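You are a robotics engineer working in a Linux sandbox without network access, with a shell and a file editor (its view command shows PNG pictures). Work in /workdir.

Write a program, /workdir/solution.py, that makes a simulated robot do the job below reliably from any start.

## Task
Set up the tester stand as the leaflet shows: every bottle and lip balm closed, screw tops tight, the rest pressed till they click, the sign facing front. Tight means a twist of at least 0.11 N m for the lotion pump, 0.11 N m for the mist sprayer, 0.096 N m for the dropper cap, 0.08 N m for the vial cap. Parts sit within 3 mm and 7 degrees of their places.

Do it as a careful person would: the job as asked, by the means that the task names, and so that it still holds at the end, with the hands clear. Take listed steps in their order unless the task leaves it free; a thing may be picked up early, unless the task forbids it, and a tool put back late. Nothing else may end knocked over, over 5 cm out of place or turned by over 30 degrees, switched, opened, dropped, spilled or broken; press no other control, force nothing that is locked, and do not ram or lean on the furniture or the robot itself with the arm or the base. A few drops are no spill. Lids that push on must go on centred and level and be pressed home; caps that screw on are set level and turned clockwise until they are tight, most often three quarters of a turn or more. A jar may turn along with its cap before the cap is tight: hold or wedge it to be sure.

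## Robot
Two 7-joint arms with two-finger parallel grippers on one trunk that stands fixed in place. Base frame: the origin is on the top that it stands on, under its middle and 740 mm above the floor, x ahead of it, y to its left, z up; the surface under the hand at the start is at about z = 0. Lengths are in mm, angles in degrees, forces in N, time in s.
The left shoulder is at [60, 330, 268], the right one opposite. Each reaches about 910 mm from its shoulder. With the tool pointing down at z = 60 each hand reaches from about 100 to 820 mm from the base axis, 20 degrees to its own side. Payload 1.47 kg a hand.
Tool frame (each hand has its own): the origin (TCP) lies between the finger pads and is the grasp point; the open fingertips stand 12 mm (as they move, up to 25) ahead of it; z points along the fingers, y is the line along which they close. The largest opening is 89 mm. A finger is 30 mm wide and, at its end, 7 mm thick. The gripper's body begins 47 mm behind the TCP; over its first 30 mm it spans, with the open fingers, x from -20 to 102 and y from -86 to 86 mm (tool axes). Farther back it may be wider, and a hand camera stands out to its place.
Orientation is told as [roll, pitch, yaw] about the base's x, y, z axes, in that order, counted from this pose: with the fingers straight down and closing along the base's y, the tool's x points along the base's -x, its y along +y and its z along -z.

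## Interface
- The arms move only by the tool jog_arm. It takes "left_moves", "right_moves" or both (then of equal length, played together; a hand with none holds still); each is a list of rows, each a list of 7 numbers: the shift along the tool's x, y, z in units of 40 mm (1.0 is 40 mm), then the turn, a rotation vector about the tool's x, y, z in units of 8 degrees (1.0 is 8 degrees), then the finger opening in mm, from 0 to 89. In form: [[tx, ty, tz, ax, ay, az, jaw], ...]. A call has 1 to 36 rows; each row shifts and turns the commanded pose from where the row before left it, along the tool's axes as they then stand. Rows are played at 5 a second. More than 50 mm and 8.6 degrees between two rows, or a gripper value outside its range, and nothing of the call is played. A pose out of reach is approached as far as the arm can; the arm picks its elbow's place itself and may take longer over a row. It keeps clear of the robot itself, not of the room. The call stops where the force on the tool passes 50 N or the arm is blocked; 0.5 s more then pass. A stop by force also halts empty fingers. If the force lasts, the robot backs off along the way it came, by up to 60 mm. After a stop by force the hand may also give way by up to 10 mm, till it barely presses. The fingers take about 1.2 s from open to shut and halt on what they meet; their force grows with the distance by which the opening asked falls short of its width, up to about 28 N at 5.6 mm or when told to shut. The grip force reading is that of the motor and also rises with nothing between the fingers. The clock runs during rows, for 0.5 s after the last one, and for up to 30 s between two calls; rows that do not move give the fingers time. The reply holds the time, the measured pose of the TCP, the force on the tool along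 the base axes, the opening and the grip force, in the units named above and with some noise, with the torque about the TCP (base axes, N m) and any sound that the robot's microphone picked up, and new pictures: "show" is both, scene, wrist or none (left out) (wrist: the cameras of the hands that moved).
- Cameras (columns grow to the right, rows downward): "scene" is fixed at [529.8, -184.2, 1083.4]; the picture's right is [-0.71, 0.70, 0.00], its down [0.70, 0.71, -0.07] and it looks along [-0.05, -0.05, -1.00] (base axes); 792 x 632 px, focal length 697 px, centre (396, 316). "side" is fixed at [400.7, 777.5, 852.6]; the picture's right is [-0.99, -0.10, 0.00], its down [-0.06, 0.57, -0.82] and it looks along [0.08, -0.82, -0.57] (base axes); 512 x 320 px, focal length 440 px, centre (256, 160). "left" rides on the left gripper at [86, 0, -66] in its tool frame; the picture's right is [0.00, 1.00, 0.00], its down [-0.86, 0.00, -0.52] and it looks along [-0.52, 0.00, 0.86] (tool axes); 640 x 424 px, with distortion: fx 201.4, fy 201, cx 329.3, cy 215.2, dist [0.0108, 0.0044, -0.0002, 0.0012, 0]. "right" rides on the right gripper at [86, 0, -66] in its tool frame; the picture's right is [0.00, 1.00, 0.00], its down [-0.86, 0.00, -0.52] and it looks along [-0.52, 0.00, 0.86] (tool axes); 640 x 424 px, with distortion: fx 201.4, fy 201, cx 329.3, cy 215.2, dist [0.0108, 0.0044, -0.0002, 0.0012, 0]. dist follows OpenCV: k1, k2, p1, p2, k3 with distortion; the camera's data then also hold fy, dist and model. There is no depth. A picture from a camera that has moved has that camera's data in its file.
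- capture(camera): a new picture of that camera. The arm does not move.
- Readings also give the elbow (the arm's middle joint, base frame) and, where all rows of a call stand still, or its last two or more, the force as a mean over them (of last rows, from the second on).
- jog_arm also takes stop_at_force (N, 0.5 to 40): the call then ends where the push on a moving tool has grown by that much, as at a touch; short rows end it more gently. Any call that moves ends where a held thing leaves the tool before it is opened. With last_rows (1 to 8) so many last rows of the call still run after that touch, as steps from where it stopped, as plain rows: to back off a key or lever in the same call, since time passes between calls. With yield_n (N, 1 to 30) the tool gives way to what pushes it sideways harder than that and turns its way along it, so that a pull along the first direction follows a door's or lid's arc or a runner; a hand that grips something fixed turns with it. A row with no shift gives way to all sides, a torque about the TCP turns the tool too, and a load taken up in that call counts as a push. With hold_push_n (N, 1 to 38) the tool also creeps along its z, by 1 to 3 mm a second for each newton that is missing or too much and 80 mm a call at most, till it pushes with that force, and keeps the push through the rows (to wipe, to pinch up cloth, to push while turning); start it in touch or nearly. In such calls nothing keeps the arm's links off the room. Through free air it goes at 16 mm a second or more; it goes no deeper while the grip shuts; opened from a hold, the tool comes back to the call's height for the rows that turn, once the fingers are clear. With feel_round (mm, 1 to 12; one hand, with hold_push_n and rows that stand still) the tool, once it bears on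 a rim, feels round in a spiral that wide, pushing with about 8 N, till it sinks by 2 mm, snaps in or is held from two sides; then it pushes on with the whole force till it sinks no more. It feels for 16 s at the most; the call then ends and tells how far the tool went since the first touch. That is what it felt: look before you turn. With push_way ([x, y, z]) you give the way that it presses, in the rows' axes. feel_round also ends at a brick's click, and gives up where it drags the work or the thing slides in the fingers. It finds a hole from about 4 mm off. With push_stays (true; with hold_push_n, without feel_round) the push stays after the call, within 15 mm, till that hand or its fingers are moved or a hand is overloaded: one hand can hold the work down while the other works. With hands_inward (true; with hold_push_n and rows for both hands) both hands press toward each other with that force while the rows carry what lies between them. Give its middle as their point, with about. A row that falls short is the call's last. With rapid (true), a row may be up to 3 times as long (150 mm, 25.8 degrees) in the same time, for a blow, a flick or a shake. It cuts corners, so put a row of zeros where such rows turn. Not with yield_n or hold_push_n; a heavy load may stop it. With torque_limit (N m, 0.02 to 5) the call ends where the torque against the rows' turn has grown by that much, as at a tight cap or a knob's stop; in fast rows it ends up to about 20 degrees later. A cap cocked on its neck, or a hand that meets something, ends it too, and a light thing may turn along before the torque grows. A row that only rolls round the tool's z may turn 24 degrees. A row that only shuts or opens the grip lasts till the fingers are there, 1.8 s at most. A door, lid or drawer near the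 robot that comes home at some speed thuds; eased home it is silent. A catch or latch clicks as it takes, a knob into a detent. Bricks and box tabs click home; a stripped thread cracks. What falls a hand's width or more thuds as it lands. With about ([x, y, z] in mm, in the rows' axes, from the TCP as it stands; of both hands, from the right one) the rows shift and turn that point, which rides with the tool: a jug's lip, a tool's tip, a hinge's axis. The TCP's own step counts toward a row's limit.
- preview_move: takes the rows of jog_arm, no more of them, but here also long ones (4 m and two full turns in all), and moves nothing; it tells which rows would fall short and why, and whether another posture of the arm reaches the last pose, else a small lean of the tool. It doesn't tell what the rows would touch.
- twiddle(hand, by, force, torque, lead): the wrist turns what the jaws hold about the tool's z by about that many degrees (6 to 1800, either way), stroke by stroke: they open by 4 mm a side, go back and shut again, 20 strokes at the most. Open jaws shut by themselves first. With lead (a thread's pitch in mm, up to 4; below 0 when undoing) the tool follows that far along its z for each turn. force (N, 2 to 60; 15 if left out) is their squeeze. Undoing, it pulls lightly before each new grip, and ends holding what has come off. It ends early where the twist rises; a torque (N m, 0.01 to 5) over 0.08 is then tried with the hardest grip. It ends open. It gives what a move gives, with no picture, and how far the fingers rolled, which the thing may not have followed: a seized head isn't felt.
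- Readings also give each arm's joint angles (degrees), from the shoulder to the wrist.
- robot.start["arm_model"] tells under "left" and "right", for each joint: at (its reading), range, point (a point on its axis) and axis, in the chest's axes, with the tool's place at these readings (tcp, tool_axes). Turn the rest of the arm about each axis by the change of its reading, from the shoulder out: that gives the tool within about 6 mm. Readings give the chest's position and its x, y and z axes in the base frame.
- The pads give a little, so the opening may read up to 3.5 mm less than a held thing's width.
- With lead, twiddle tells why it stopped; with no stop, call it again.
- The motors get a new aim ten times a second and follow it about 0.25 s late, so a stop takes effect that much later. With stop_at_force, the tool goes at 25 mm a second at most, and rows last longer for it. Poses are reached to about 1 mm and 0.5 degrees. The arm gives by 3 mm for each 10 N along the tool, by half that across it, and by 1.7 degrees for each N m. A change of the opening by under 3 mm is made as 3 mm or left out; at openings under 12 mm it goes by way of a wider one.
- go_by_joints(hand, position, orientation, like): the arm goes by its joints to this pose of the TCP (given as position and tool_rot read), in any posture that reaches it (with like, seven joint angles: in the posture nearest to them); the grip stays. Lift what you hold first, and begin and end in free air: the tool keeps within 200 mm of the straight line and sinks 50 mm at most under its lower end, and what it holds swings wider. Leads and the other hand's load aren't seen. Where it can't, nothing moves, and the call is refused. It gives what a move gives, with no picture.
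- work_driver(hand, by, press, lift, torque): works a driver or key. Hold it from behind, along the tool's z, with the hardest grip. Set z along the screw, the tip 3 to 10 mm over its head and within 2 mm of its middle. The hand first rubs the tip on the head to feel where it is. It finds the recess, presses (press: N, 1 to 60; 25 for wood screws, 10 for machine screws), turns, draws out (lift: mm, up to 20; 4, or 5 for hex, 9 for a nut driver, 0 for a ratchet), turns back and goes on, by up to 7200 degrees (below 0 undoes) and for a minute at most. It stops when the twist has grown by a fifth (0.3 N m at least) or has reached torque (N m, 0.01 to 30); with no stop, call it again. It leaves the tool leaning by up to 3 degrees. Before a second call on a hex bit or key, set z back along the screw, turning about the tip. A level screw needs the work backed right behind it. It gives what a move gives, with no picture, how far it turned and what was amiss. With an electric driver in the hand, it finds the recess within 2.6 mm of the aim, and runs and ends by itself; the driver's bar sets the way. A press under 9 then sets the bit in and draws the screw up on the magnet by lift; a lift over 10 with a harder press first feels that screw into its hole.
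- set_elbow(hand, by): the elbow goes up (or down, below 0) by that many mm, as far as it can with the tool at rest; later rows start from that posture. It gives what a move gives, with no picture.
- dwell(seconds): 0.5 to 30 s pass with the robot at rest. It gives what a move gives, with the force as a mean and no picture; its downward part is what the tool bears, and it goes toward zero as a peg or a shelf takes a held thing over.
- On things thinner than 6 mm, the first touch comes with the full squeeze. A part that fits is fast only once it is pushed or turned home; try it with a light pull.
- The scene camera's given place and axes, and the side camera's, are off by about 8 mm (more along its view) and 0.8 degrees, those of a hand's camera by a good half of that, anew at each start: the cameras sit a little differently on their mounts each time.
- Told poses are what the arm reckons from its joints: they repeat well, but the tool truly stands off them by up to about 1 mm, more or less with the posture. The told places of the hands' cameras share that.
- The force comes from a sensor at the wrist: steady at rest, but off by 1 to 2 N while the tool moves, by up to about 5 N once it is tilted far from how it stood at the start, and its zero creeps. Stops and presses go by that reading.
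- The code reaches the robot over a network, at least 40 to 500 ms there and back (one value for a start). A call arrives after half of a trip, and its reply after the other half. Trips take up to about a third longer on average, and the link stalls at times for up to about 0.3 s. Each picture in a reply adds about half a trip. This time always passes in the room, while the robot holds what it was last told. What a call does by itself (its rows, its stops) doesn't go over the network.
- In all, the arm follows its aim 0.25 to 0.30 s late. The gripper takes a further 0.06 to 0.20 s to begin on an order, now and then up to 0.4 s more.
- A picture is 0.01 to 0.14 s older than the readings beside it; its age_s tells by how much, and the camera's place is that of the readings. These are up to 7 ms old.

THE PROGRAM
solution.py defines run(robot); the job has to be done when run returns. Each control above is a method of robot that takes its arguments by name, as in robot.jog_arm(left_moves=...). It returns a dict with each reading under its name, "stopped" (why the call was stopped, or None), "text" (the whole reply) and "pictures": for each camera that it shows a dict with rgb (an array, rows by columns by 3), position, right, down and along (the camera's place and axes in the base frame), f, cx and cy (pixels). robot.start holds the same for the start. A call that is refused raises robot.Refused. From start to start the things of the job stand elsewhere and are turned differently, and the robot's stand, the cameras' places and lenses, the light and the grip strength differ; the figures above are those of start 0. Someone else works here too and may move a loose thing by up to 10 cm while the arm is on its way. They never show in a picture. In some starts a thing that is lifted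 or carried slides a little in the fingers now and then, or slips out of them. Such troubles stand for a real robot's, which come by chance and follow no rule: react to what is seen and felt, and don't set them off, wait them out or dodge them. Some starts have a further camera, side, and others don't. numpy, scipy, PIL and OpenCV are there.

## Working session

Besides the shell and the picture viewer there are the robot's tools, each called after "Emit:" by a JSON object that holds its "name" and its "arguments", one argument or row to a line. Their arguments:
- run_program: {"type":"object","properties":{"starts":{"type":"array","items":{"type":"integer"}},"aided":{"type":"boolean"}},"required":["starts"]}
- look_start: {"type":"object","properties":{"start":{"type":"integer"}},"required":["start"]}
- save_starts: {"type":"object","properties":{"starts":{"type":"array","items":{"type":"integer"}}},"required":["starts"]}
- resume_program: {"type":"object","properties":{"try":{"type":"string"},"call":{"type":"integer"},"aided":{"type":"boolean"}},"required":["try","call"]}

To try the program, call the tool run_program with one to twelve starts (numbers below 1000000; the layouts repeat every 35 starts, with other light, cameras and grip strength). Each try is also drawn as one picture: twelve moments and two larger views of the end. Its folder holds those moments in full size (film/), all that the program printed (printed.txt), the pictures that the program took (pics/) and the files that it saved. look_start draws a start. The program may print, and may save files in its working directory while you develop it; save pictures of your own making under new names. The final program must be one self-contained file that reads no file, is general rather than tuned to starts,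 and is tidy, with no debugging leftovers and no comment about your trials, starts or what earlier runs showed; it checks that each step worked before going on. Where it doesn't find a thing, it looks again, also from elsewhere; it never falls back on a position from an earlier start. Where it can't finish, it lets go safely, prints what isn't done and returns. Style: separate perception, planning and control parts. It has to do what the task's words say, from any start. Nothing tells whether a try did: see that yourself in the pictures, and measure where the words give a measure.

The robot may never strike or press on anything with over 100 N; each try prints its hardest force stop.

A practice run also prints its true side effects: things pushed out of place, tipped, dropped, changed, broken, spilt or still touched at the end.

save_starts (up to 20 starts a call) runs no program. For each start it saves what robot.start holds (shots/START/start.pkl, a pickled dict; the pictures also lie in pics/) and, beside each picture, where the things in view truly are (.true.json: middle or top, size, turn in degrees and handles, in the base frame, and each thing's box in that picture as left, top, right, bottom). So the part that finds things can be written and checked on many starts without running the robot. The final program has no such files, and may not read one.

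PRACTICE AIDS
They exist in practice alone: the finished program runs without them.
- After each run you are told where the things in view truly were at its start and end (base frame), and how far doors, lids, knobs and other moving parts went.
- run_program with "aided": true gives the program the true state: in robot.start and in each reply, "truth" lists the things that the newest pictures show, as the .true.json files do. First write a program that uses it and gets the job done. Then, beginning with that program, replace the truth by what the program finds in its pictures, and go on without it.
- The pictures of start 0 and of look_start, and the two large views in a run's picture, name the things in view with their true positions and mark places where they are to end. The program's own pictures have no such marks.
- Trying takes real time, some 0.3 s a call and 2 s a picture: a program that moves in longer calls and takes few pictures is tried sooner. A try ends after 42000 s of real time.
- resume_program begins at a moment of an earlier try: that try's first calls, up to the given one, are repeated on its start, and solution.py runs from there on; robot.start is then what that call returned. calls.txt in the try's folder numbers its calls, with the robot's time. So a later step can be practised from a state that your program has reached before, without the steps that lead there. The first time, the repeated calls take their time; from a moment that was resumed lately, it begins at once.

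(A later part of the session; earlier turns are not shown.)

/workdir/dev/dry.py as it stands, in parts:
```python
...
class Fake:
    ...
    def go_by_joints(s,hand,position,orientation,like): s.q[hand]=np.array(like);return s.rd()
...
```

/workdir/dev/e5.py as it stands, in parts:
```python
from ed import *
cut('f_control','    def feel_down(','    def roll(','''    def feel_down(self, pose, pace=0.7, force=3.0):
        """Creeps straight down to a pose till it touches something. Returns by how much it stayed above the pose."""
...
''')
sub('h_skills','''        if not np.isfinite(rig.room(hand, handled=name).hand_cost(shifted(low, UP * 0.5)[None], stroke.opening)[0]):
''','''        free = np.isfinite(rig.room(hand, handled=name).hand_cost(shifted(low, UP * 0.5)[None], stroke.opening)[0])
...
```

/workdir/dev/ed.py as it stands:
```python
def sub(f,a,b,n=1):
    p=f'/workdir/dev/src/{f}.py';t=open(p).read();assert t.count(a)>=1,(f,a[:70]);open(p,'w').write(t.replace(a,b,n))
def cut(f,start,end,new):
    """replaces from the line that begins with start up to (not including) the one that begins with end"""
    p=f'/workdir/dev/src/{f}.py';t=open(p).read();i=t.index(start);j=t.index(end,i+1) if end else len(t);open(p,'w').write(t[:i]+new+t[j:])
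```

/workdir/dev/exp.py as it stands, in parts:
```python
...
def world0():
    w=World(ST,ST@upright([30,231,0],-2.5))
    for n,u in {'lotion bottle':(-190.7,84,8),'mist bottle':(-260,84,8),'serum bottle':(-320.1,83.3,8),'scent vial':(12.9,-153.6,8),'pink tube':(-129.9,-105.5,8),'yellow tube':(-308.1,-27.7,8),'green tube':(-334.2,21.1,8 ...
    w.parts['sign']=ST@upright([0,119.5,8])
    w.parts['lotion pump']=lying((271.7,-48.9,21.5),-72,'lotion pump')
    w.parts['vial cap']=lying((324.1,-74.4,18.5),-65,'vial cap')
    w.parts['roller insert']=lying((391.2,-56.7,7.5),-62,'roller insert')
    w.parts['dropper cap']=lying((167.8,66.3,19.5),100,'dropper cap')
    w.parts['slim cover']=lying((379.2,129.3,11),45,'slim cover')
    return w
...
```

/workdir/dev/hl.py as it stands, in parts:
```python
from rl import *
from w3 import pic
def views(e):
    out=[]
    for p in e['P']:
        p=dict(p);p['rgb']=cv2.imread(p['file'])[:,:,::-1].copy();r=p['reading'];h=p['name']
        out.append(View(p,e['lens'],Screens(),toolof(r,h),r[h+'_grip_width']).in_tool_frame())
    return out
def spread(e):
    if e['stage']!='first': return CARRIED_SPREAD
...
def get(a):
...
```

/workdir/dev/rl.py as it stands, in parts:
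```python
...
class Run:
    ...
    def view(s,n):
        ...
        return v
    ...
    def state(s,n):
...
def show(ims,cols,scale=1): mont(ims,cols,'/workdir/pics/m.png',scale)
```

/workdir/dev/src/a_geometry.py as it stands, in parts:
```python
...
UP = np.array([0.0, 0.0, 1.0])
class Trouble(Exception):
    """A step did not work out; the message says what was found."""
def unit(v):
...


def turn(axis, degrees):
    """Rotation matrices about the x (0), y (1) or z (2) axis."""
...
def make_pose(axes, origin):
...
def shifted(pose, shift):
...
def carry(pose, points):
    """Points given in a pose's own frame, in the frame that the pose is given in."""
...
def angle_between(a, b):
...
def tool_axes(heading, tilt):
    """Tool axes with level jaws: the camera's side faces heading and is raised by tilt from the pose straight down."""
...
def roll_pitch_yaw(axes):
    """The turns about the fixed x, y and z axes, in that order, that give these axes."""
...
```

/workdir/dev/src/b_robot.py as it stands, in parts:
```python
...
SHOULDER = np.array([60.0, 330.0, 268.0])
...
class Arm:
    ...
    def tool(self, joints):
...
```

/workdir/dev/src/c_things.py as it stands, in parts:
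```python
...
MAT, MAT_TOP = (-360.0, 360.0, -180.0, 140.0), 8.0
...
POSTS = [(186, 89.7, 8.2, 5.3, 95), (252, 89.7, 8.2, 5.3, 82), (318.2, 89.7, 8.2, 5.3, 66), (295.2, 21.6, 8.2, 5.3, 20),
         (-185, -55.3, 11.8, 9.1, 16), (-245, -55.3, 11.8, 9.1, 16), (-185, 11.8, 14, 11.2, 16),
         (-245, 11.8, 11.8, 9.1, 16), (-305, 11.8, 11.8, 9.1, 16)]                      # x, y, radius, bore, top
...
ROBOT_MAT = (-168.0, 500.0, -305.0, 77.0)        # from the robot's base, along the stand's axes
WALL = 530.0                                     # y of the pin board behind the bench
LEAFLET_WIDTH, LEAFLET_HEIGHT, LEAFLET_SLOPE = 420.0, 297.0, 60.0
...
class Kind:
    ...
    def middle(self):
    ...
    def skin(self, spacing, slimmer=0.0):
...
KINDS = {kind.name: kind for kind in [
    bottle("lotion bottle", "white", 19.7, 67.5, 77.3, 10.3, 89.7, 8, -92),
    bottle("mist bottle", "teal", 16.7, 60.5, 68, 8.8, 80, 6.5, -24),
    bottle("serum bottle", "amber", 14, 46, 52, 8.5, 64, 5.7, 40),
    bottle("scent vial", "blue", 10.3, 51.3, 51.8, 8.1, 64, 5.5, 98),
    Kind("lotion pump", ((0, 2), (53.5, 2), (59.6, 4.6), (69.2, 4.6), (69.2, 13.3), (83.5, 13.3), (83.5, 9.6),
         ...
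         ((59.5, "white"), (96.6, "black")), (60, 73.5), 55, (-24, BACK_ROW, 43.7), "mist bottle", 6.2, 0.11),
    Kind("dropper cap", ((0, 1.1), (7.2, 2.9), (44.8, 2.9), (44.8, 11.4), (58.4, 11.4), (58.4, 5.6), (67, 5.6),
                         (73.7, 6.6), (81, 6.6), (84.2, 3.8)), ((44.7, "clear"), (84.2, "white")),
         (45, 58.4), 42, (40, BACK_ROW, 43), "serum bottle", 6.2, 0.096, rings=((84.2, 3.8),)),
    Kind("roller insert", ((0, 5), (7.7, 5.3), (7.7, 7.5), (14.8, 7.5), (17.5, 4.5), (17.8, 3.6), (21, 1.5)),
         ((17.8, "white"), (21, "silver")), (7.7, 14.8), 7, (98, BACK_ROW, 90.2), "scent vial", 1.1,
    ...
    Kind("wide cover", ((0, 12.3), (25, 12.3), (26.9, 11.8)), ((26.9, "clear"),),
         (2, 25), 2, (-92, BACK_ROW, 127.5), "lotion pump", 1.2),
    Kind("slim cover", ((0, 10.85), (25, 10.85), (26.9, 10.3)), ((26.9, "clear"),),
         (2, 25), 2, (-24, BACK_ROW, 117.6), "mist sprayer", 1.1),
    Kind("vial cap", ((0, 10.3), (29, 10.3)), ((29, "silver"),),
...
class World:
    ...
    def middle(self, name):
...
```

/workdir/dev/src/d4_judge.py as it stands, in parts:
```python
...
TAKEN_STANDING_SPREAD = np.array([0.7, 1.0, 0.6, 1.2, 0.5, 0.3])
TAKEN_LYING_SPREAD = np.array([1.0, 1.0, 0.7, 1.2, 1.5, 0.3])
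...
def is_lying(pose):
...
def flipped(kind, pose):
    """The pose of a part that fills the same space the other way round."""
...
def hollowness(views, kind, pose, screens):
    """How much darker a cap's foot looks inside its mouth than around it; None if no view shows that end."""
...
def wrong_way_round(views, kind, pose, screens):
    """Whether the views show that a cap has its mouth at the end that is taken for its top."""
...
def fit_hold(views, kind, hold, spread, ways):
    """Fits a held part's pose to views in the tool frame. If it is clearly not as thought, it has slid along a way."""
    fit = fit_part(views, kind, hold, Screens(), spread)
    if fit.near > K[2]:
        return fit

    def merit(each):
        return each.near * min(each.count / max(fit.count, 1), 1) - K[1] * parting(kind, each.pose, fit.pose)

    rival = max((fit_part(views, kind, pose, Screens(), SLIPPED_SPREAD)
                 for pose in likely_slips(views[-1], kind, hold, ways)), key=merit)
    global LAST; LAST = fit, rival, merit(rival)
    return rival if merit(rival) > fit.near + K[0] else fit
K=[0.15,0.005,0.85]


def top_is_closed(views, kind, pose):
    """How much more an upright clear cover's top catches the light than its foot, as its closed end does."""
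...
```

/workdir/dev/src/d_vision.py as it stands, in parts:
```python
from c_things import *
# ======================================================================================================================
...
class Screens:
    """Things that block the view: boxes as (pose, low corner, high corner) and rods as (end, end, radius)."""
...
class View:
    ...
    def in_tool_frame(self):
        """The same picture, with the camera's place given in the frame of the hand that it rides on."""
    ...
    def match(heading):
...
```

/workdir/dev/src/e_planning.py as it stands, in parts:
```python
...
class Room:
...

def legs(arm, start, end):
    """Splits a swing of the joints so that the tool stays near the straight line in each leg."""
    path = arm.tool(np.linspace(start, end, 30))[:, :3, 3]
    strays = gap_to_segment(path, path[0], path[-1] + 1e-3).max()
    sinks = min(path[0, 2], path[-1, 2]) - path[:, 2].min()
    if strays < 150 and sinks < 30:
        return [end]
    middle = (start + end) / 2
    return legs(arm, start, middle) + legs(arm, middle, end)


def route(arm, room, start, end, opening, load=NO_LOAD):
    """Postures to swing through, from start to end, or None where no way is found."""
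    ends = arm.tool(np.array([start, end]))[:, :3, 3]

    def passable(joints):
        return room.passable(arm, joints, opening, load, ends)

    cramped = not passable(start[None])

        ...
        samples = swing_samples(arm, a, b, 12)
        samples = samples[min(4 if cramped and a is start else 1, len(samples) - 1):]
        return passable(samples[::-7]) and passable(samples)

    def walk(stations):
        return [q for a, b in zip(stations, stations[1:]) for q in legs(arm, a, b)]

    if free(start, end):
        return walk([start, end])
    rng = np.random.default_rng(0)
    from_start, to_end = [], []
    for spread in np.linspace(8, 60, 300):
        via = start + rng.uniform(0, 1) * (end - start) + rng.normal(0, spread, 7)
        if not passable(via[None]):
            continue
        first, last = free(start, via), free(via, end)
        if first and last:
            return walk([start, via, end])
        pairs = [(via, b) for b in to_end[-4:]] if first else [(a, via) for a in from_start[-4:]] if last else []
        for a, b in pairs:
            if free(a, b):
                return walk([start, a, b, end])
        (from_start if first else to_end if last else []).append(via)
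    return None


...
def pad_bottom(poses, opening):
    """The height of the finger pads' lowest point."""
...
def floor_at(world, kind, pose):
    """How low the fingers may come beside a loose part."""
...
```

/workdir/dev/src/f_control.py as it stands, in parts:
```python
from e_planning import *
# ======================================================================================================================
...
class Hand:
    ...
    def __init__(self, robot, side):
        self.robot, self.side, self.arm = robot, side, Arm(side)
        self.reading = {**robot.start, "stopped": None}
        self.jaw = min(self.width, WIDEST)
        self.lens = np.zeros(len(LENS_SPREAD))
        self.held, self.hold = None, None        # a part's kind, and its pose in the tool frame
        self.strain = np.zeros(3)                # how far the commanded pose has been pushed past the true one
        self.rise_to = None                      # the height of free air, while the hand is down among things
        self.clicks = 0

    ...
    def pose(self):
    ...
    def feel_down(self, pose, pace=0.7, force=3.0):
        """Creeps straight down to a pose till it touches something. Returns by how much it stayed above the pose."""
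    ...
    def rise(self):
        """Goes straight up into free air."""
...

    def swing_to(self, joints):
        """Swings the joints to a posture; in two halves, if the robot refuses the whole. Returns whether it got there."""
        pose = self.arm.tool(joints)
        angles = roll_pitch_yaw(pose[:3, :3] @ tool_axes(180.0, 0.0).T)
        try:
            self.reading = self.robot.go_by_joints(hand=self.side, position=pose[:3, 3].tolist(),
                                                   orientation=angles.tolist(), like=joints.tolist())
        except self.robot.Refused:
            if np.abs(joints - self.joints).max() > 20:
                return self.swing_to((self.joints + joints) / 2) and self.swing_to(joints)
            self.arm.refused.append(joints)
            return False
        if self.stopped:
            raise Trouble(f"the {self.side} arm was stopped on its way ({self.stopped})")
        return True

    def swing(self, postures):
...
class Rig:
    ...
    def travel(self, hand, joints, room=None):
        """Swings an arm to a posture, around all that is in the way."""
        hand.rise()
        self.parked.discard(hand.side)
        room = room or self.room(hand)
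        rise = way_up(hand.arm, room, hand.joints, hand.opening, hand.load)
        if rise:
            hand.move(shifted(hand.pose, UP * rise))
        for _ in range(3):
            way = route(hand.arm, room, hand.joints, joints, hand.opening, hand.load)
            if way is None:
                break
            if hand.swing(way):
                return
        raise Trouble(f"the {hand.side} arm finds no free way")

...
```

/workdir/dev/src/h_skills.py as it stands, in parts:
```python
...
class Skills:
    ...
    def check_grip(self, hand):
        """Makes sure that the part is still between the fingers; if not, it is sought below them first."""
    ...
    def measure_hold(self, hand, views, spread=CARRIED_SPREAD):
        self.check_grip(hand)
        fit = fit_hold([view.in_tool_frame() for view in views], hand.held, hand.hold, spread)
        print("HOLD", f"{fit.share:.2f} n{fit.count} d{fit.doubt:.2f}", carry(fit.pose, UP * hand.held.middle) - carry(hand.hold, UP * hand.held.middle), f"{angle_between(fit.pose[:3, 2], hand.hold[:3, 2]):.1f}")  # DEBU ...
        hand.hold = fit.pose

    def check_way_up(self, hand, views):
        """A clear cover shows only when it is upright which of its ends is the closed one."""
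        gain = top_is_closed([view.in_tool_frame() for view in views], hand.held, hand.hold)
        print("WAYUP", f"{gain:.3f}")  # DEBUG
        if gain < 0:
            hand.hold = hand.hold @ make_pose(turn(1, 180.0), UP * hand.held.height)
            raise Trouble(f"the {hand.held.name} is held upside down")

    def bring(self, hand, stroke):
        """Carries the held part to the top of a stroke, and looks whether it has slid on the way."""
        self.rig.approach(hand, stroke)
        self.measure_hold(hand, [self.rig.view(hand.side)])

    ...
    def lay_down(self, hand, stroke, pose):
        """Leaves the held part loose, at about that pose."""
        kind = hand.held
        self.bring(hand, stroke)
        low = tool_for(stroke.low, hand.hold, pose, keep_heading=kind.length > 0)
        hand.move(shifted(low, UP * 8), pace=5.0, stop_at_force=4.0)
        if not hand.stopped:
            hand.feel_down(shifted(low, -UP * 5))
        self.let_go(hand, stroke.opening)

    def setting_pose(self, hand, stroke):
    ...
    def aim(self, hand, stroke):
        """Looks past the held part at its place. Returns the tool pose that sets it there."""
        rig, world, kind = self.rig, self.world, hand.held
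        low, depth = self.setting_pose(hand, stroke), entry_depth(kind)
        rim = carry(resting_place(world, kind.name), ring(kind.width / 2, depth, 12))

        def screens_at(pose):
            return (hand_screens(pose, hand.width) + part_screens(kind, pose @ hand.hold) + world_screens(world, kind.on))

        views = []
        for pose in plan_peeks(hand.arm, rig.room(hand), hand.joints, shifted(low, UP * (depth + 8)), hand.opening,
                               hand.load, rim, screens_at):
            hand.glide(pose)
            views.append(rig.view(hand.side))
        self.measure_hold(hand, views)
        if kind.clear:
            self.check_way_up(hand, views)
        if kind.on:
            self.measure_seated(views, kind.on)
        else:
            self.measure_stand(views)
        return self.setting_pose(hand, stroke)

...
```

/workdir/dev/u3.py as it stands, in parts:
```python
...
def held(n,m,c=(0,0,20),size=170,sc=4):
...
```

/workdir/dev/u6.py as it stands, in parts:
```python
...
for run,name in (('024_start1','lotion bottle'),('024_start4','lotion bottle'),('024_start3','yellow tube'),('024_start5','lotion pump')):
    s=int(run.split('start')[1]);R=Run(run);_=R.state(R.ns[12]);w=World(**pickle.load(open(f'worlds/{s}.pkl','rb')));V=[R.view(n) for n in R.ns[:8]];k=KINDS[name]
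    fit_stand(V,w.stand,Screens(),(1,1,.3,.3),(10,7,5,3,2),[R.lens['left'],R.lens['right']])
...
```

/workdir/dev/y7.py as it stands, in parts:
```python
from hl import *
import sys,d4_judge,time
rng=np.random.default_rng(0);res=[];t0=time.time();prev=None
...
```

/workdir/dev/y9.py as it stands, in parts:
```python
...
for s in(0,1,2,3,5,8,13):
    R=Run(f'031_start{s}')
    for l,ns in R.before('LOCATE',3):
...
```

View /workdir/pics/m.png

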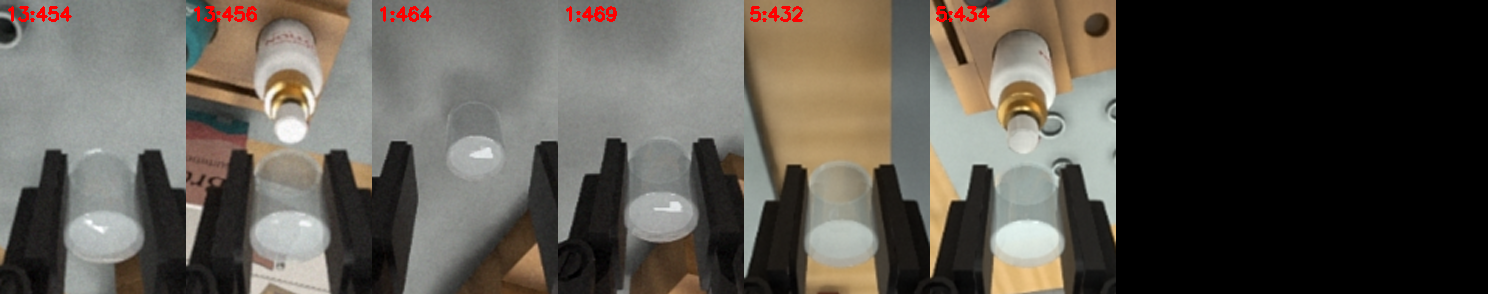

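```bash
cd /workdir/dev; python - <<'E'
from ed import *
sub('d4_judge','''    if fit.near > K[2]:''','''    if fit.near > 0.85:''')
sub('d4_judge','K[1] * parting','0.005 * parting')
sub('d4_judge','''    global LAST; LAST = fit, rival, merit(rival)
    return rival if merit(rival) > fit.near + K[0] else fit
K=[0.15,0.005,0.85]
''','''    global LAST; LAST = fit, rival, merit(rival)  # DEBUG
    return rival if merit(rival) > fit.near + 0.16 else fit
''')
sub('c_things','"lotion pump", 1.2),','"lotion pump", 1.2, rings=((0, 10.3), (26.9, 10.2))),')
sub('c_things','"mist sprayer", 1.1),','"mist sprayer", 1.1, rings=((0, 8.9), (26.9, 8.7))),')
sub('f_control','''        self.strain = np.zeros(3)                # how''','''        self.downward = None                     # the way down in the tool frame when that pose was last measured
        self.strain = np.zeros(3)                # how''')
sub('h_skills','''        hand.rise()
        self.measure_hold(hand, [rig.view(hand.side)], TAKEN_LYING_SPREAD if is_lying(source) else TAKEN_STANDING_SPREAD)
''','''        hand.downward = None
        hand.rise()
        spread = TAKEN_LYING_SPREAD if is_lying(source) else TAKEN_STANDING_SPREAD
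        self.measure_hold(hand, [rig.view(hand.side)], spread)
''')
sub('h_skills','''        self.check_grip(hand)
        fit = fit_hold([view.in_tool_frame() for view in views], hand.held, hand.hold, spread)
''','''        """Looks how a part is held. It slides downwards if at all; when just taken, it may be off along its axis."""
        self.check_grip(hand)
        down, axis, before = unit(-UP @ hand.pose[:3, :3] * [1, 0, 1]), hand.hold[:3, 2], hand.downward
        ways = [down, axis, -axis] if before is None else [down, unit(down + before), before]
        fit = fit_hold([view.in_tool_frame() for view in views], hand.held, hand.hold, spread, ways)
''')
sub('h_skills','''f"{fit.share:.2f} n{fit.count} d{fit.doubt:.2f}", carry(fit.pose, UP * hand.held.middle)''','''f"{fit.near:.2f} n{fit.count} d{fit.doubt:.2f}", carry(fit.pose, UP * hand.held.middle)''')
sub('h_skills','''        hand.hold = fit.pose
''','''        hand.hold, hand.downward = fit.pose, down
''')
cut('h_skills','    def check_way_up','    def bring','''    def check_way_up(self, hand, views):
        """Makes sure that a cap or a clear cover, which is now upright, has its closed end at the top."""
        kind, views = hand.held, [view.in_tool_frame() for view in views]
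        print("WAYUP", top_is_closed(views, kind, hand.hold) if kind.clear else kind.is_cap and hollowness(views, kind, flipped(kind, hand.hold), Screens()))  # DEBUG
        if (kind.clear and top_is_closed(views, kind, hand.hold) < 0
                or kind.is_cap and wrong_way_round(views, kind, hand.hold, Screens())):
            hand.hold = hand.hold @ make_pose(turn(1, 180.0), UP * kind.height)
            raise Trouble(f"the {kind.name} is held upside down")

''')
sub('h_skills','''        if kind.clear:
            self.check_way_up(hand, views)
''','''        self.check_way_up(hand, views)
''')
sub('h_skills','''        if not hand.stopped:
            hand.feel_down(shifted(low, -UP * 5))
''','''        if not hand.stopped:
            spare = pad_bottom(low, kind.width) - floor_at(self.world, kind, pose)
            hand.feel_down(shifted(low, -UP * np.clip(spare, 3, 15)))
''')
E
python y6.py wide_cover slim_cover | awk '/share/{c++; if(c%4==1||c%4==0)print; next}1'; cat w7.py; python w7.py | tail -30
```

```text
wide cover 51 share 0.533 low 0.46
wide cover 51 share 0.666 low 0.60
   [(0.2, 12.4), (25.0, 12.4), (26.8, 11.9)] [[0.0, 10.3], [26.8, 11.8]]
slim cover 38 share 0.537 low 0.45
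slim cover 38 share 0.546 low 0.43
   [(0.1, 10.8), (25.0, 10.8), (26.9, 10.4)] [[-0.1, 9.5], [26.8, 8.7]]
from rl import *
import glob
rows=[]
for d in sorted(glob.glob('/workdir/runs/031*'))+sorted(glob.glob('/workdir/runs/024*')):
    q={};pos={};t0=0;prevpic=False
    for l in open(d+'/out.txt'):
        m=re.match(r'#(\d+) (\d+)s (\w) (\w+).*? p(\[.*?\]) r(\[.*?\])',l)
        if m:
            h={'L':'left','R':'right'}[m[3]];a=arms[h];t=int(m[2])
            pose=make_pose(Rotation.from_euler("xyz",eval(m[6]),degrees=True).as_matrix()@tool_axes(180.,0.),np.array(eval(m[5])))
            if m[4]=='go_by_j':
                n=np.array(eval(re.search(r' q(\[.*?\])',l)[1]),float);dq=int(re.search(r'dq(\d+)',l)[1])
                if h in q: rows.append((d[-10:],m[1],h,q[h],n,'stop' if 'stopped' in l else 'ok',t-t0,dq,prevgo))
                q[h]=n
            elif h in q:
                tr,k=a.follow(q[h][None],between(a.tool(q[h]),pose,6));q[h]=tr[0,-1]
            t0=t;prevgo=m[4]=='go_by_j'
        elif 'REFUSED' in l and "'like'" in l and l.rstrip().endswith('}'):
            h=re.search(r"'hand': '(\w+)'",l)[1];n=np.array(eval(re.search(r"'like': (\[.*?\])",l)[1]))
            if h in q: rows.append((d[-10:],l.split()[0],h,q[h],n,'ref',0,0,0))
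def feat(h,a,b):
    A=arms[h];Q=np.linspace(a,b,40);T=A.tool(Q);p=T[:,:3,3];B=A.balls(Q)
    own=np.minimum(nearest(B[:,A.HAND_BALL:],B[:,:A.WRIST_BALL]),nearest(B[:,A.WRIST_BALL:],B[:,:A.ELBOW_BALL])).min()
    lin=np.linalg.norm(p-np.linspace(p[0],p[-1],40),axis=1).max()
    return np.array([gap_to_segment(p,p[0],p[-1]+1e-3).max(),lin,min(p[0,2],p[-1,2])-p[:,2].min(),own,np.abs(a-b).max(),np.abs(a-b)[:4].max(),angle_between(T[:,:3,2],-UP).max(),np.abs(Q[:,1]).min(),np.abs(Q[:,5]).min()])
F=[(r,feat(r[2],r[3],r[4])) for r in rows];pickle.dump(F,open('/tmp/F.pkl','wb'))
np.set_printoptions(precision=0,suppress=True)
print('stray lin sink own dmax d4 tilt minj2 minj6')
seen=set()
for r,f_ in F:
    if r[5]=='ref' and (r[0],tuple(r[4].round())) not in seen: seen.add((r[0],tuple(r[4].round())));print(r[0][-7:],r[1],r[2][0],f_,r[3],r[4])
O=np.array([f_ for r,f_ in F if r[5]=='ok']);print(len(O));print(np.percentile(O,[1,50,90,99,100],axis=0))
start13 #342 r [ 41.  41.   1. 160. 147.  45.  90.  13.  42.] [100.  13. -57. 133.  16.  42. -14.] [ 56.  47. -33.  91. -38. 114. 134.]
start13 #1377 r [ 85.  89.   0. 153.  66.  26.  58.  14.   0.] [ 138.   40. -124.  155. -141.  -58.  122.] [ 143.   14. -134.  133.  -74.    1.  125.]
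_start2 #1481 r [ 42.  57.   1. 133.  70.  20.  52.  21.   6.] [ -80.   41.  122.  151.  140.  -60. -148.] [ -95.   21.  123.  141.   70.   -6. -107.]
_start3 #417 r [ 39.  52.   3. 149.  65.  20.  54.  25.   4.] [-56.  27. 109. 146. 128. -63. -41.] [-67.  25.  89. 129.  63.  -4. -60.]
_start3 #554 r [ 46.  46.   2. 172. 190.  11.  25.  37.  34.] [-11.  42.  -3.  81.  14.  34. 157.] [ -2.  37.   8.  70. -19.  95. -33.]
_start4 #158 r [ 77.  80.   0. 155.  91.  21.  74.  28.  17.] [  93.  -34.  -46.  153.  151.  -55. -161.] [  81.  -28.  -44.  132.   60.  -17. -122.]
_start4 #408 r [ 13.  61.   0. 176. 321.  72.  90.   0.  61.] [ -75.   48.  103.  152.  -57.   61. -165.] [-96. -24. 146. 139. -64.  87. 156.]
_start5 #674 r [ 38.  49.  15. 155.  70.  35.  58.  32.   0.] [ 130.   36. -109.  142. -142.  -54.   27.] [108.  32. -74. 137. -98.  16.  87.]
_start5 #972 r [ 68.  73.   0. 151.  61.  31.  54.  13.   1.] [ 131.   44. -123.  155. -138.  -60.  114.] [ 127.   13. -120.  133.  -79.    1.  129.]
_start8 #328 r [123. 157.   4. 142.  98.  55.  68.   0.   1.] [ 86. -48. -41. 142. 164. -72.  78.] [ 65.   7. -37. 110.  66.  26. 100.]
_start8 #331 r [ 13.  15.   0. 175.  24.  14.  68.   7.   0.] [ 76. -21. -39. 126. 115. -23.  89.] [ 70.  -7. -38. 118.  91.   1.  94.]
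_start8 #430 r [ 30.  35.   0. 175. 208.  44.  61.   9.  63.] [ -81.   53.  103.  153.  -61.   63. -158.] [-91.   9. 131. 139. -60.  89.  49.]
_start1 #237 r [ 39.  68.   0. 157. 101.  21.  49.  25.   0.] [ 123.  -25.  -36.  163.  153.  -35. -147.] [ 117.  -32.  -56.  157.   52.   11. -149.]
_start1 #238 r [ 87.  97.   0. 157. 112.  26.  68.  25.   0.] [ 123.  -25.  -36.  163.  153.  -35. -147.] [ 106.  -38.  -58.  137.   42.    5. -155.]
_start1 #239 r [ 62.  88.   0. 157. 102.  25.  63.  25.   0.] [ 123.  -25.  -36.  163.  153.  -35. -147.] [ 125.  -43.  -61.  154.   51.   23. -153.]
_start1 #240 r [ 62.  89.   0. 157. 101.  33.  62.  25.   0.] [ 123.  -25.  -36.  163.  153.  -35. -147.] [ 111.  -36.  -68.  144.   52.   20. -137.]
_start1 #241 r [ 93.  94.   0. 157.  86.  29.  76.  25.   0.] [ 123.  -25.  -36.  163.  153.  -35. -147.] [ 106.  -39.  -48.  134.   67.    0. -147.]
_start1 #242 r [ 28.  56.   0. 157. 102.  28.  47.  25.   0.] [ 123.  -25.  -36.  163.  153.  -35. -147.] [ 122.  -32.  -64.  156.   51.    2. -147.]
_start1 #243 r [ 49.  72.   0. 157.  98.  20.  61.  25.   1.] [ 123.  -25.  -36.  163.  153.  -35. -147.] [ 106.  -44.  -56.  160.   56.   16. -138.]
_start1 #244 r [ 99. 172.   0. 157. 153.  35.  68.  25.   1.] [ 123.  -25.  -36.  163.  153.  -35. -147.] [ 108.  -58.  -70.  143.    0.   39. -152.]
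_start1 #245 r [ 54. 155.   0. 157. 188.  20.  52.  25.   0.] [ 123.  -25.  -36.  163.  153.  -35. -147.] [ 117.  -44.  -56.  155.  -35.   27. -170.]
_start8 #197 r [119. 120.   9. 166. 199.  63.  57.   0.   1.] [ 94. -16. -40. 136.  91. -38. -69.] [ 130.   33. -103.  149.   39.   52.  130.]
_start8 #198 r [119. 139.   0. 166.  90.  44.  59.   0.   1.] [ 94. -16. -40. 136.  91. -38. -69.] [  54.   28.  -41.  111.   28.   52. -137.]
_start8 #199 r [121. 146.   0. 166.  89.  47.  60.   0.   1.] [ 94. -16. -40. 136.  91. -38. -69.] [  47.   26.  -32.  112.   22.   51. -133.]
2028
[[   0.    0.    0.  134.    5.    1.    0.    0.    0.]
 [  11.   12.    0.  183.   43.   22.   27.   20.   57.]
 [  50.   55.    2.  188.  158.   49.   67.   44.   78.]
 [ 116.  136.   24.  190.  284.   88.   90.   53.   97.]
 [ 255.  320.   99.  190. 1386.  183.  100.   61.  112.]]
```

```bash
cd /workdir/dev; python - <<'E'
from ed import *
sub('c_things',', rings=((0, 10.3), (26.9, 10.2))),','),')
sub('c_things',', rings=((0, 8.9), (26.9, 8.7))),','),')
sub('c_things','WALL = 530.0','WALL = 515.0')
cut('e_planning','def legs(','def route(','''def legs(arm, start, end, span):
    """Splits a swing of the joints into legs of about span degrees, short enough for the robot to take as they are.

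    The legs end, if they can, where the arm is not near a singular posture, since the robot may refuse to go there.
    """
    path = np.linspace(start, end, 61)
    stride = int(60 * span / max(np.max(np.abs(end - start) * [1, 1, 1, 1, 1, 1, 0.55]), span))
    regular = (np.abs(path[:, 1]) > 6) & (np.abs(path[:, 5]) > 12)
    stops = [0]
    while stops[-1] + stride < 60:
        ahead = stops[-1] + stride + np.array(sorted(range(-stride // 2, stride // 2), key=abs))
        stops.append(next((i for i in ahead if stops[-1] < i < 60 and regular[i]), ahead[0]))
    return [*path[stops[1:]], end]


''')
sub('e_planning','''    def walk(stations):
        return [q for a, b in zip(stations, stations[1:]) for q in legs(arm, a, b)]

''','')
sub('e_planning','return walk([start, end])','return [end]')
sub('e_planning','return walk([start, via, end])','return [via, end]')
sub('e_planning','return walk([start, a, b, end])','return [a, b, end]')
cut('f_control','    def swing_to','\n\n# =====','''    def swing(self, joints, span=50.0):
        """Swings the joints evenly to a posture; in shorter legs, if the robot refuses one. Tells if it got there."""
        for posture in legs(self.arm, self.joints, joints, span):
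            pose = self.arm.tool(posture)
            angles = roll_pitch_yaw(pose[:3, :3] @ tool_axes(180.0, 0.0).T)
            try:
                self.reading = self.robot.go_by_joints(hand=self.side, position=pose[:3, 3].tolist(),
                                                       orientation=angles.tolist(), like=posture.tolist())
            except self.robot.Refused:
                if span > 20:
                    return self.swing(joints, span / 1.8)
                self.arm.refused.append(posture)
                return False
            if self.stopped:
                raise Trouble(f"the {self.side} arm was stopped on its way ({self.stopped})")
        return True
''')
sub('f_control','if hand.swing(way):','if all(map(hand.swing, way)):')
E
cat dryjob.py; cat u5.py | head -30; ls worlds | wc -l
```

```text
"""Development only: python dryjob.py seed layouts... plans whole jobs on made-up headings."""
from harness import *
from i_job import *
from dry import Fake
import collections
NAMES={'header sign':'sign','wide clear cover':'wide cover','slim clear cover':'slim cover'}
def layout(i,seed):
    rng=np.random.default_rng(1000*seed+i);T=json.load(open(f'/workdir/shots/{i}/pics/000_scene.true.json'))['things']
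    for c in('left','right','side'):
        f=f'/workdir/shots/{i}/pics/000_{c}.true.json'
        if os.path.exists(f): T+=[t for t in json.load(open(f))['things'] if all(np.linalg.norm(np.array(t['centre'])-u['centre'])>8 for u in T)]
    st=upright([480.4,-296.9,0] if i in(1,14,25,31) else [515.5,-332,0],135);w=World(st,st@upright([30,231,0],-2.5));tubes=[f'{c} tube' for c in COLOURS];rng.shuffle(tubes)
    w.parts['sign']=st@upright([0,119.5,8]);inv=np.linalg.inv(st)
    def clear(n,pose,gap):
        sk=carry(pose,KINDS[n].skin(5));loc=carry(inv,sk)
        if (outside(loc,(-130,130,-75,75))<gap).any() or any((np.hypot(loc[:,0]-x,loc[:,1]-y)<r+gap).any() for x,y,r,*_ in POSTS): return False
        return all(nearest(sk[:,:2],carry(p,KINDS[m].skin(5))[:,:2])>gap for m,p in w.parts.items())
    later=[]
    for t in T:
        n=NAMES.get(t['name'],t['name']);n=tubes.pop() if n=='lip balm tube' and tubes else n
        if n not in KINDS or n=='sign': continue
        k=KINDS[n];c=np.array(t['centre'],float)
        if t['tilt']<10: w.parts[n]=upright([c[0],c[1],c[2]-k.height/2])
        elif t['tilt']>170: w.parts[n]=along(c+UP*k.height/2,-UP)
        else: later.append((n,c,t['tilt']))
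    for n,c,tilt in later:
        for j in range(60):
            a=direction(rng.uniform(0,360),90-tilt);pose=along(c-a*KINDS[n].height/2,a)
            if clear(n,pose,8-j/6): break
        w.parts[n]=pose
    for n in KINDS:
        while n not in w.parts:
            k=KINDS[n];u=np.array([rng.uniform(164,400) if k.on else rng.uniform(-340,100),rng.uniform(-160,175 if k.on else 100),0]);p=carry(st,u);p[2]=w.ground(p)
            a=direction(rng.uniform(0,360));pose=upright(p) if k.stands and n not in('vial cap','slim cover') else along(p+UP*k.width/2-a*k.middle,a)
            if abs(outside(u,MAT))>12 and clear(n,pose,10): w.parts[n]=pose
    return w
class DrySkills(Skills):
    def sight(s,*a): pass
    def measure_seated(s,*a): pass
    def measure_hold(s,*a): pass
    def in_hand(s,*a): pass
    def check_grip(s,*a): pass
    def check_way_up(s,*a): pass
    def measure_stand(s,*a): pass
    def insert(s,hand,low): hand.move(low)
    def lay_down(s,hand,stroke,pose):
        n=hand.held.name;Skills.lay_down(s,hand,stroke,pose);s.world.parts[n]=pose
    def screw(s,hand,name):
        st,arc=plan_turning(hand.arm,s.rig.room(hand,handled=name),KINDS[name],s.world.parts[name],hand.joints);s.come_over(hand,name,st);hand.rise();s.mark_closed(name);print('ARC',name,arc,round(st.cost,1))
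    def press(s,hand,name):
        st=plan_pressing(hand.arm,s.rig.room(hand,[name]),KINDS[name],s.world.parts[name],hand.joints);s.come_over(hand,name,st);hand.rise();s.mark_closed(name)
def dryjob(w,only=None):
    robot=Fake({'left':np.array([51.1,-4.4,4.1,99.1,.4,85.3,-124.9]),'right':np.array([-72.5,-22.3,44.2,121.2,15.8,75.7,145.5])})
    Hand.grips=lambda s,k:(s.robot.w.__setitem__(s.side,k.width),s.reading.__setitem__(s.side+'_grip_width',k.width),True)[2]
    job=Job(robot);job.rig.world=w;job.skills=DrySkills(job.rig);job.rig.view=lambda c:None;job.scout.find=lambda *a:None;job.TRIES=2
    job.rig.park(job.rig.left)
    for n in KINDS:
        if only and n not in only and n not in w.closed:
            if list(KINDS).index(n)<max(map(list(KINDS).index,only)): w.parts[n]=w.home(n);w.seated.add(n);w.closed.add(n)
            continue
        job.do_step(n)
    return job
if __name__=='__main__':
    import io,contextlib
    for i in sys.argv[2:]:
        w=layout(int(i),int(sys.argv[1]));t=time.process_time();buf=io.StringIO();p0=dict(w.parts)
        with contextlib.redirect_stdout(buf): job=dryjob(w)
        L=buf.getvalue().split('\n');open(f'/tmp/dry{i}.txt','w').write(buf.getvalue())
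        plans=collections.Counter(re.match(r'PLAN (\D+) ',l).group(1) for l in L if l.startswith('PLAN'))
        dear=[re.match(r'PLAN (\D+ [\d.]+)',l).group(1) for l in L if l.startswith('PLAN') and float(re.match(r'PLAN \D+ ([\d.]+)',l).group(1))>20]
        print(i,f'{time.process_time()-t:.0f}s','undone',[n for n in KINDS if n not in w.closed],'staged',[n for n,c in plans.items() if c>1],'dear',dear,dict(collections.Counter(l[:70 if l[0]!="!" else 3] for l in L if l.startswith(('Trouble','!!!','A view','Putting')))),[l for l in L if l.startswith('ARC') and ' 180 ' not in l],flush=True)
"""re-runs the survey offline, and saves the world"""
from rl import *
NAMES={'header sign':'sign','wide clear cover':'wide cover','slim clear cover':'slim cover'}
def truth(s):
    T=[]
    for c in('scene','left','right','side'):
        f=f'/workdir/shots/{s%35}/pics/000_{c}.true.json'
        if os.path.exists(f): T+=[t for t in json.load(open(f))['things'] if all(np.linalg.norm(np.array(t['centre'])-u['centre'])>8 for u in T)]
    return T
def compare(w,s):
    out=[];T=truth(s)
    for n,p in w.parts.items():
        if n.endswith(' cap') and n.split()[0] in COLOURS: continue
        c=carry(p,UP*KINDS[n].height/2);cand=[t for t in T if NAMES.get(t['name'],t['name'])==('lip balm tube' if 'tube' in n else n)]
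        if not cand: out.append(f'{n}:?');continue
        t=min(cand,key=lambda t:np.linalg.norm(t['centre']-c));d=np.linalg.norm(t['centre']-c);a=abs(t['tilt']-angle_between(p[:3,2],UP))
        if d>2.5 or a>8: out.append(f'{n}:{d:.0f}mm {a:.0f}deg')
    return out
if __name__=='__main__':
  for run in sys.argv[1:]:
    s=int(run.split('start')[1]);R=Run(run);w,_=R.state(R.ns[0]);V=[R.view(n) for n in R.ns[:8]];t=time.process_time();L=[R.lens['left'],R.lens['right']]
    w.stand,sh=fit_stand_afresh(V,w.stand,world_screens(w),L);w.leaflet=find_leaflet(V,w.stand);t1=time.process_time()-t
    p=find_sign(V,w.stand);w.parts['sign']=sign_pose(V,w,p);take_stock(V,w,[n for n in KINDS if n!='sign'])
    print(run,w.stand[:3,3],round(sh,2),L[0][:3].round(1),L[1][:3].round(1),f'{t1:.0f}s {time.process_time()-t:.0f}s',w.missing,compare(w,s),flush=True)
    pickle.dump(dict(vars(w)),open(f'/workdir/dev/worlds/{s%35}.pkl','wb'))
6
```

```bash
cd /workdir/dev; cat dry.py | head -60; cat > top.py <<'E'
from rl import *
def top(w,box=(130,480,-200,230),S=1.7,mark=()):
    x0,x1,y0,y1=box;im=np.full((int((y1-y0)*S),int((x1-x0)*S),3),(150,190,220),np.uint8);inv=np.linalg.inv(w.stand)
    P=lambda p:np.int32(np.c_[(np.atleast_2d(p)[:,0]-x0)*S,(y1-np.atleast_2d(p)[:,1])*S])
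    R=lambda r:P(np.array([(r[0],r[2]),(r[1],r[2]),(r[1],r[3]),(r[0],r[3])]))
    cv2.fillPoly(im,[R(MAT)],(200,200,200));cv2.fillPoly(im,[R((-130,130,-75,75))],(90,130,180))
    for x,y,r,_,h in POSTS: cv2.circle(im,tuple(P(np.array([x,y]))[0]),int(r*S),(60,60,60),-1)
    cv2.circle(im,tuple(P(carry(inv,SHOULDER*[1,-1,0]))[0]),int(66*S),(255,255,255),-1)
    cv2.polylines(im,[P(carry(inv@w.leaflet,np.array([(-210,0,0),(210,0,0),(210,150,0),(-210,150,0.)])))],True,(0,0,0),1)
    for n,p in w.parts.items():
        for q in P(carry(inv@p,KINDS[n].skin(1.0))): cv2.circle(im,tuple(q),0,(0,0,255) if n in mark else (120,60,0),1)
        cv2.putText(im,n[:2]+n.split()[-1][:3],tuple(P(carry(inv,w.middle(n)))[0]+[10,0]),0,0.4,(0,0,0),1)
    return im
def real(run):
    R=Run(run);i=next(i for i,l in enumerate(R.log) if l.startswith('STEP'));n=next(int(re.match(r'#(\d+)',l)[1]) for l in R.log[i:] if l.startswith('#'))
    return R.state(n+1)[0]
if __name__=='__main__':
    for s in(0,1,2,3,4,5,8,13): pickle.dump(dict(vars(real(f'031_start{s}'))),open(f'worlds/{s}.pkl','wb'))
    ims=[]
    for s,name in((0,'lotion pump'),(0,'dropper cap'),(2,'slim cover'),(3,'roller insert'),(5,'dropper cap'),(1,'purple cap')):
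        R=Run(f'031_start{s}');n=R.before('LOCATE '+name)[1][1][-1];w,_=R.state(n+1);pickle.dump(dict(vars(w)),open(f'worlds/hard{s}_{name[:4]}.pkl','wb'));ims.append(top(w,(130,440,-200,230),1.6,mark=[name]))
        print(s,name,carry(np.linalg.inv(w.stand),w.middle(name)),angle_between(w.parts[name][:3,2],UP))
    show(ims,3)
E
python top.py
```

```text
"""Development only: python dry.py RUN runs solution.py on a kinematic stand-in from the end of that run."""
import sys,os,runpy,re;sys.path.insert(0,'/workdir/dev')
from harness import *
from b_robot import *
class Fake:
    class Refused(Exception):pass
    def __init__(s,q):
        s.q=q;s.w={'left':45.,'right':45.};s.arm={h:Arm(h) for h in q};s.start=s.rd()
    def rd(s):
        r={'t':0,'stopped':None,'text':'','pictures':{}}
        for h in s.q:
            T=s.arm[h].tool(s.q[h]);r.update({h+'_position':T[:3,3],h+'_tool_rot':roll_pitch_yaw(T[:3,:3]@tool_axes(180.,0.).T),h+'_joint angles':s.q[h],h+'_grip_width':s.w[h],h+'_grip_force':0,h+'_contact_force':[0,0,0],h+'_moment':[0,0,0]})
        return r
    def go_by_joints(s,hand,position,orientation,like): s.q[hand]=np.array(like);return s.rd()
    def dwell(s,**k):return s.rd()
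    def twiddle(s,**k):return s.rd()
    def capture(s,camera):return{'pictures':{camera:{}}}
    def jog_arm(s,**k):
        for h in s.q:
            if h+'_moves' not in k:continue
            T=s.arm[h].tool(s.q[h]);P=[];assert 1<=len(k[h+'_moves'])<=36
            for r in k[h+'_moves']:
                r=np.array(r);assert np.linalg.norm(r[:3])*40<=50 and np.linalg.norm(r[3:6])*8<=(24 if np.abs(r[:5]).max()<1e-6 else 8.6),r
                T=T@make_pose(Rotation.from_rotvec(r[3:6]*8,degrees=True).as_matrix(),r[:3]*40);P.append(T);s.w[h]=r[6] or 20
            tr,ok=s.arm[h].follow(s.q[h][None],P);s.q[h]=tr[0,-1]
            if not ok[0] or s.arm[h].slack(tr).min()<0:print('!!! jog leaves the reach',s.q[h])
        return s.rd()
if __name__=='__main__':
    r=load(sys.argv[1]);r=[p for p in r if p['n']<=(int(sys.argv[2]) if len(sys.argv)>2 else 1e9)][-1]['reading'];os.chdir('/tmp')
    try: runpy.run_path('/workdir/solution.py')['run'](Fake({h:np.array(r[h+'_joint angles']) for h in('left','right')}))
    finally:
        sys.stdout=sys.__stdout__;print(''.join(l[:200].rstrip()+'\n' for l in open('out.txt') if not l.startswith('#')))
0 lotion pump [286.  -68.4  21.4] 89.89403870003898
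0 dropper cap [166.2  75.3  19.2] 89.71679062656693
2 slim cover [121.8  10.6  21.5] 179.95831712256026
3 roller insert [293.1  98.6  15.5] 89.86748464618823
5 dropper cap [187.4 124.9  19.4] 89.92650042500566
1 purple cap [221.5 153.9  10.2] 0.07695685454339345
```

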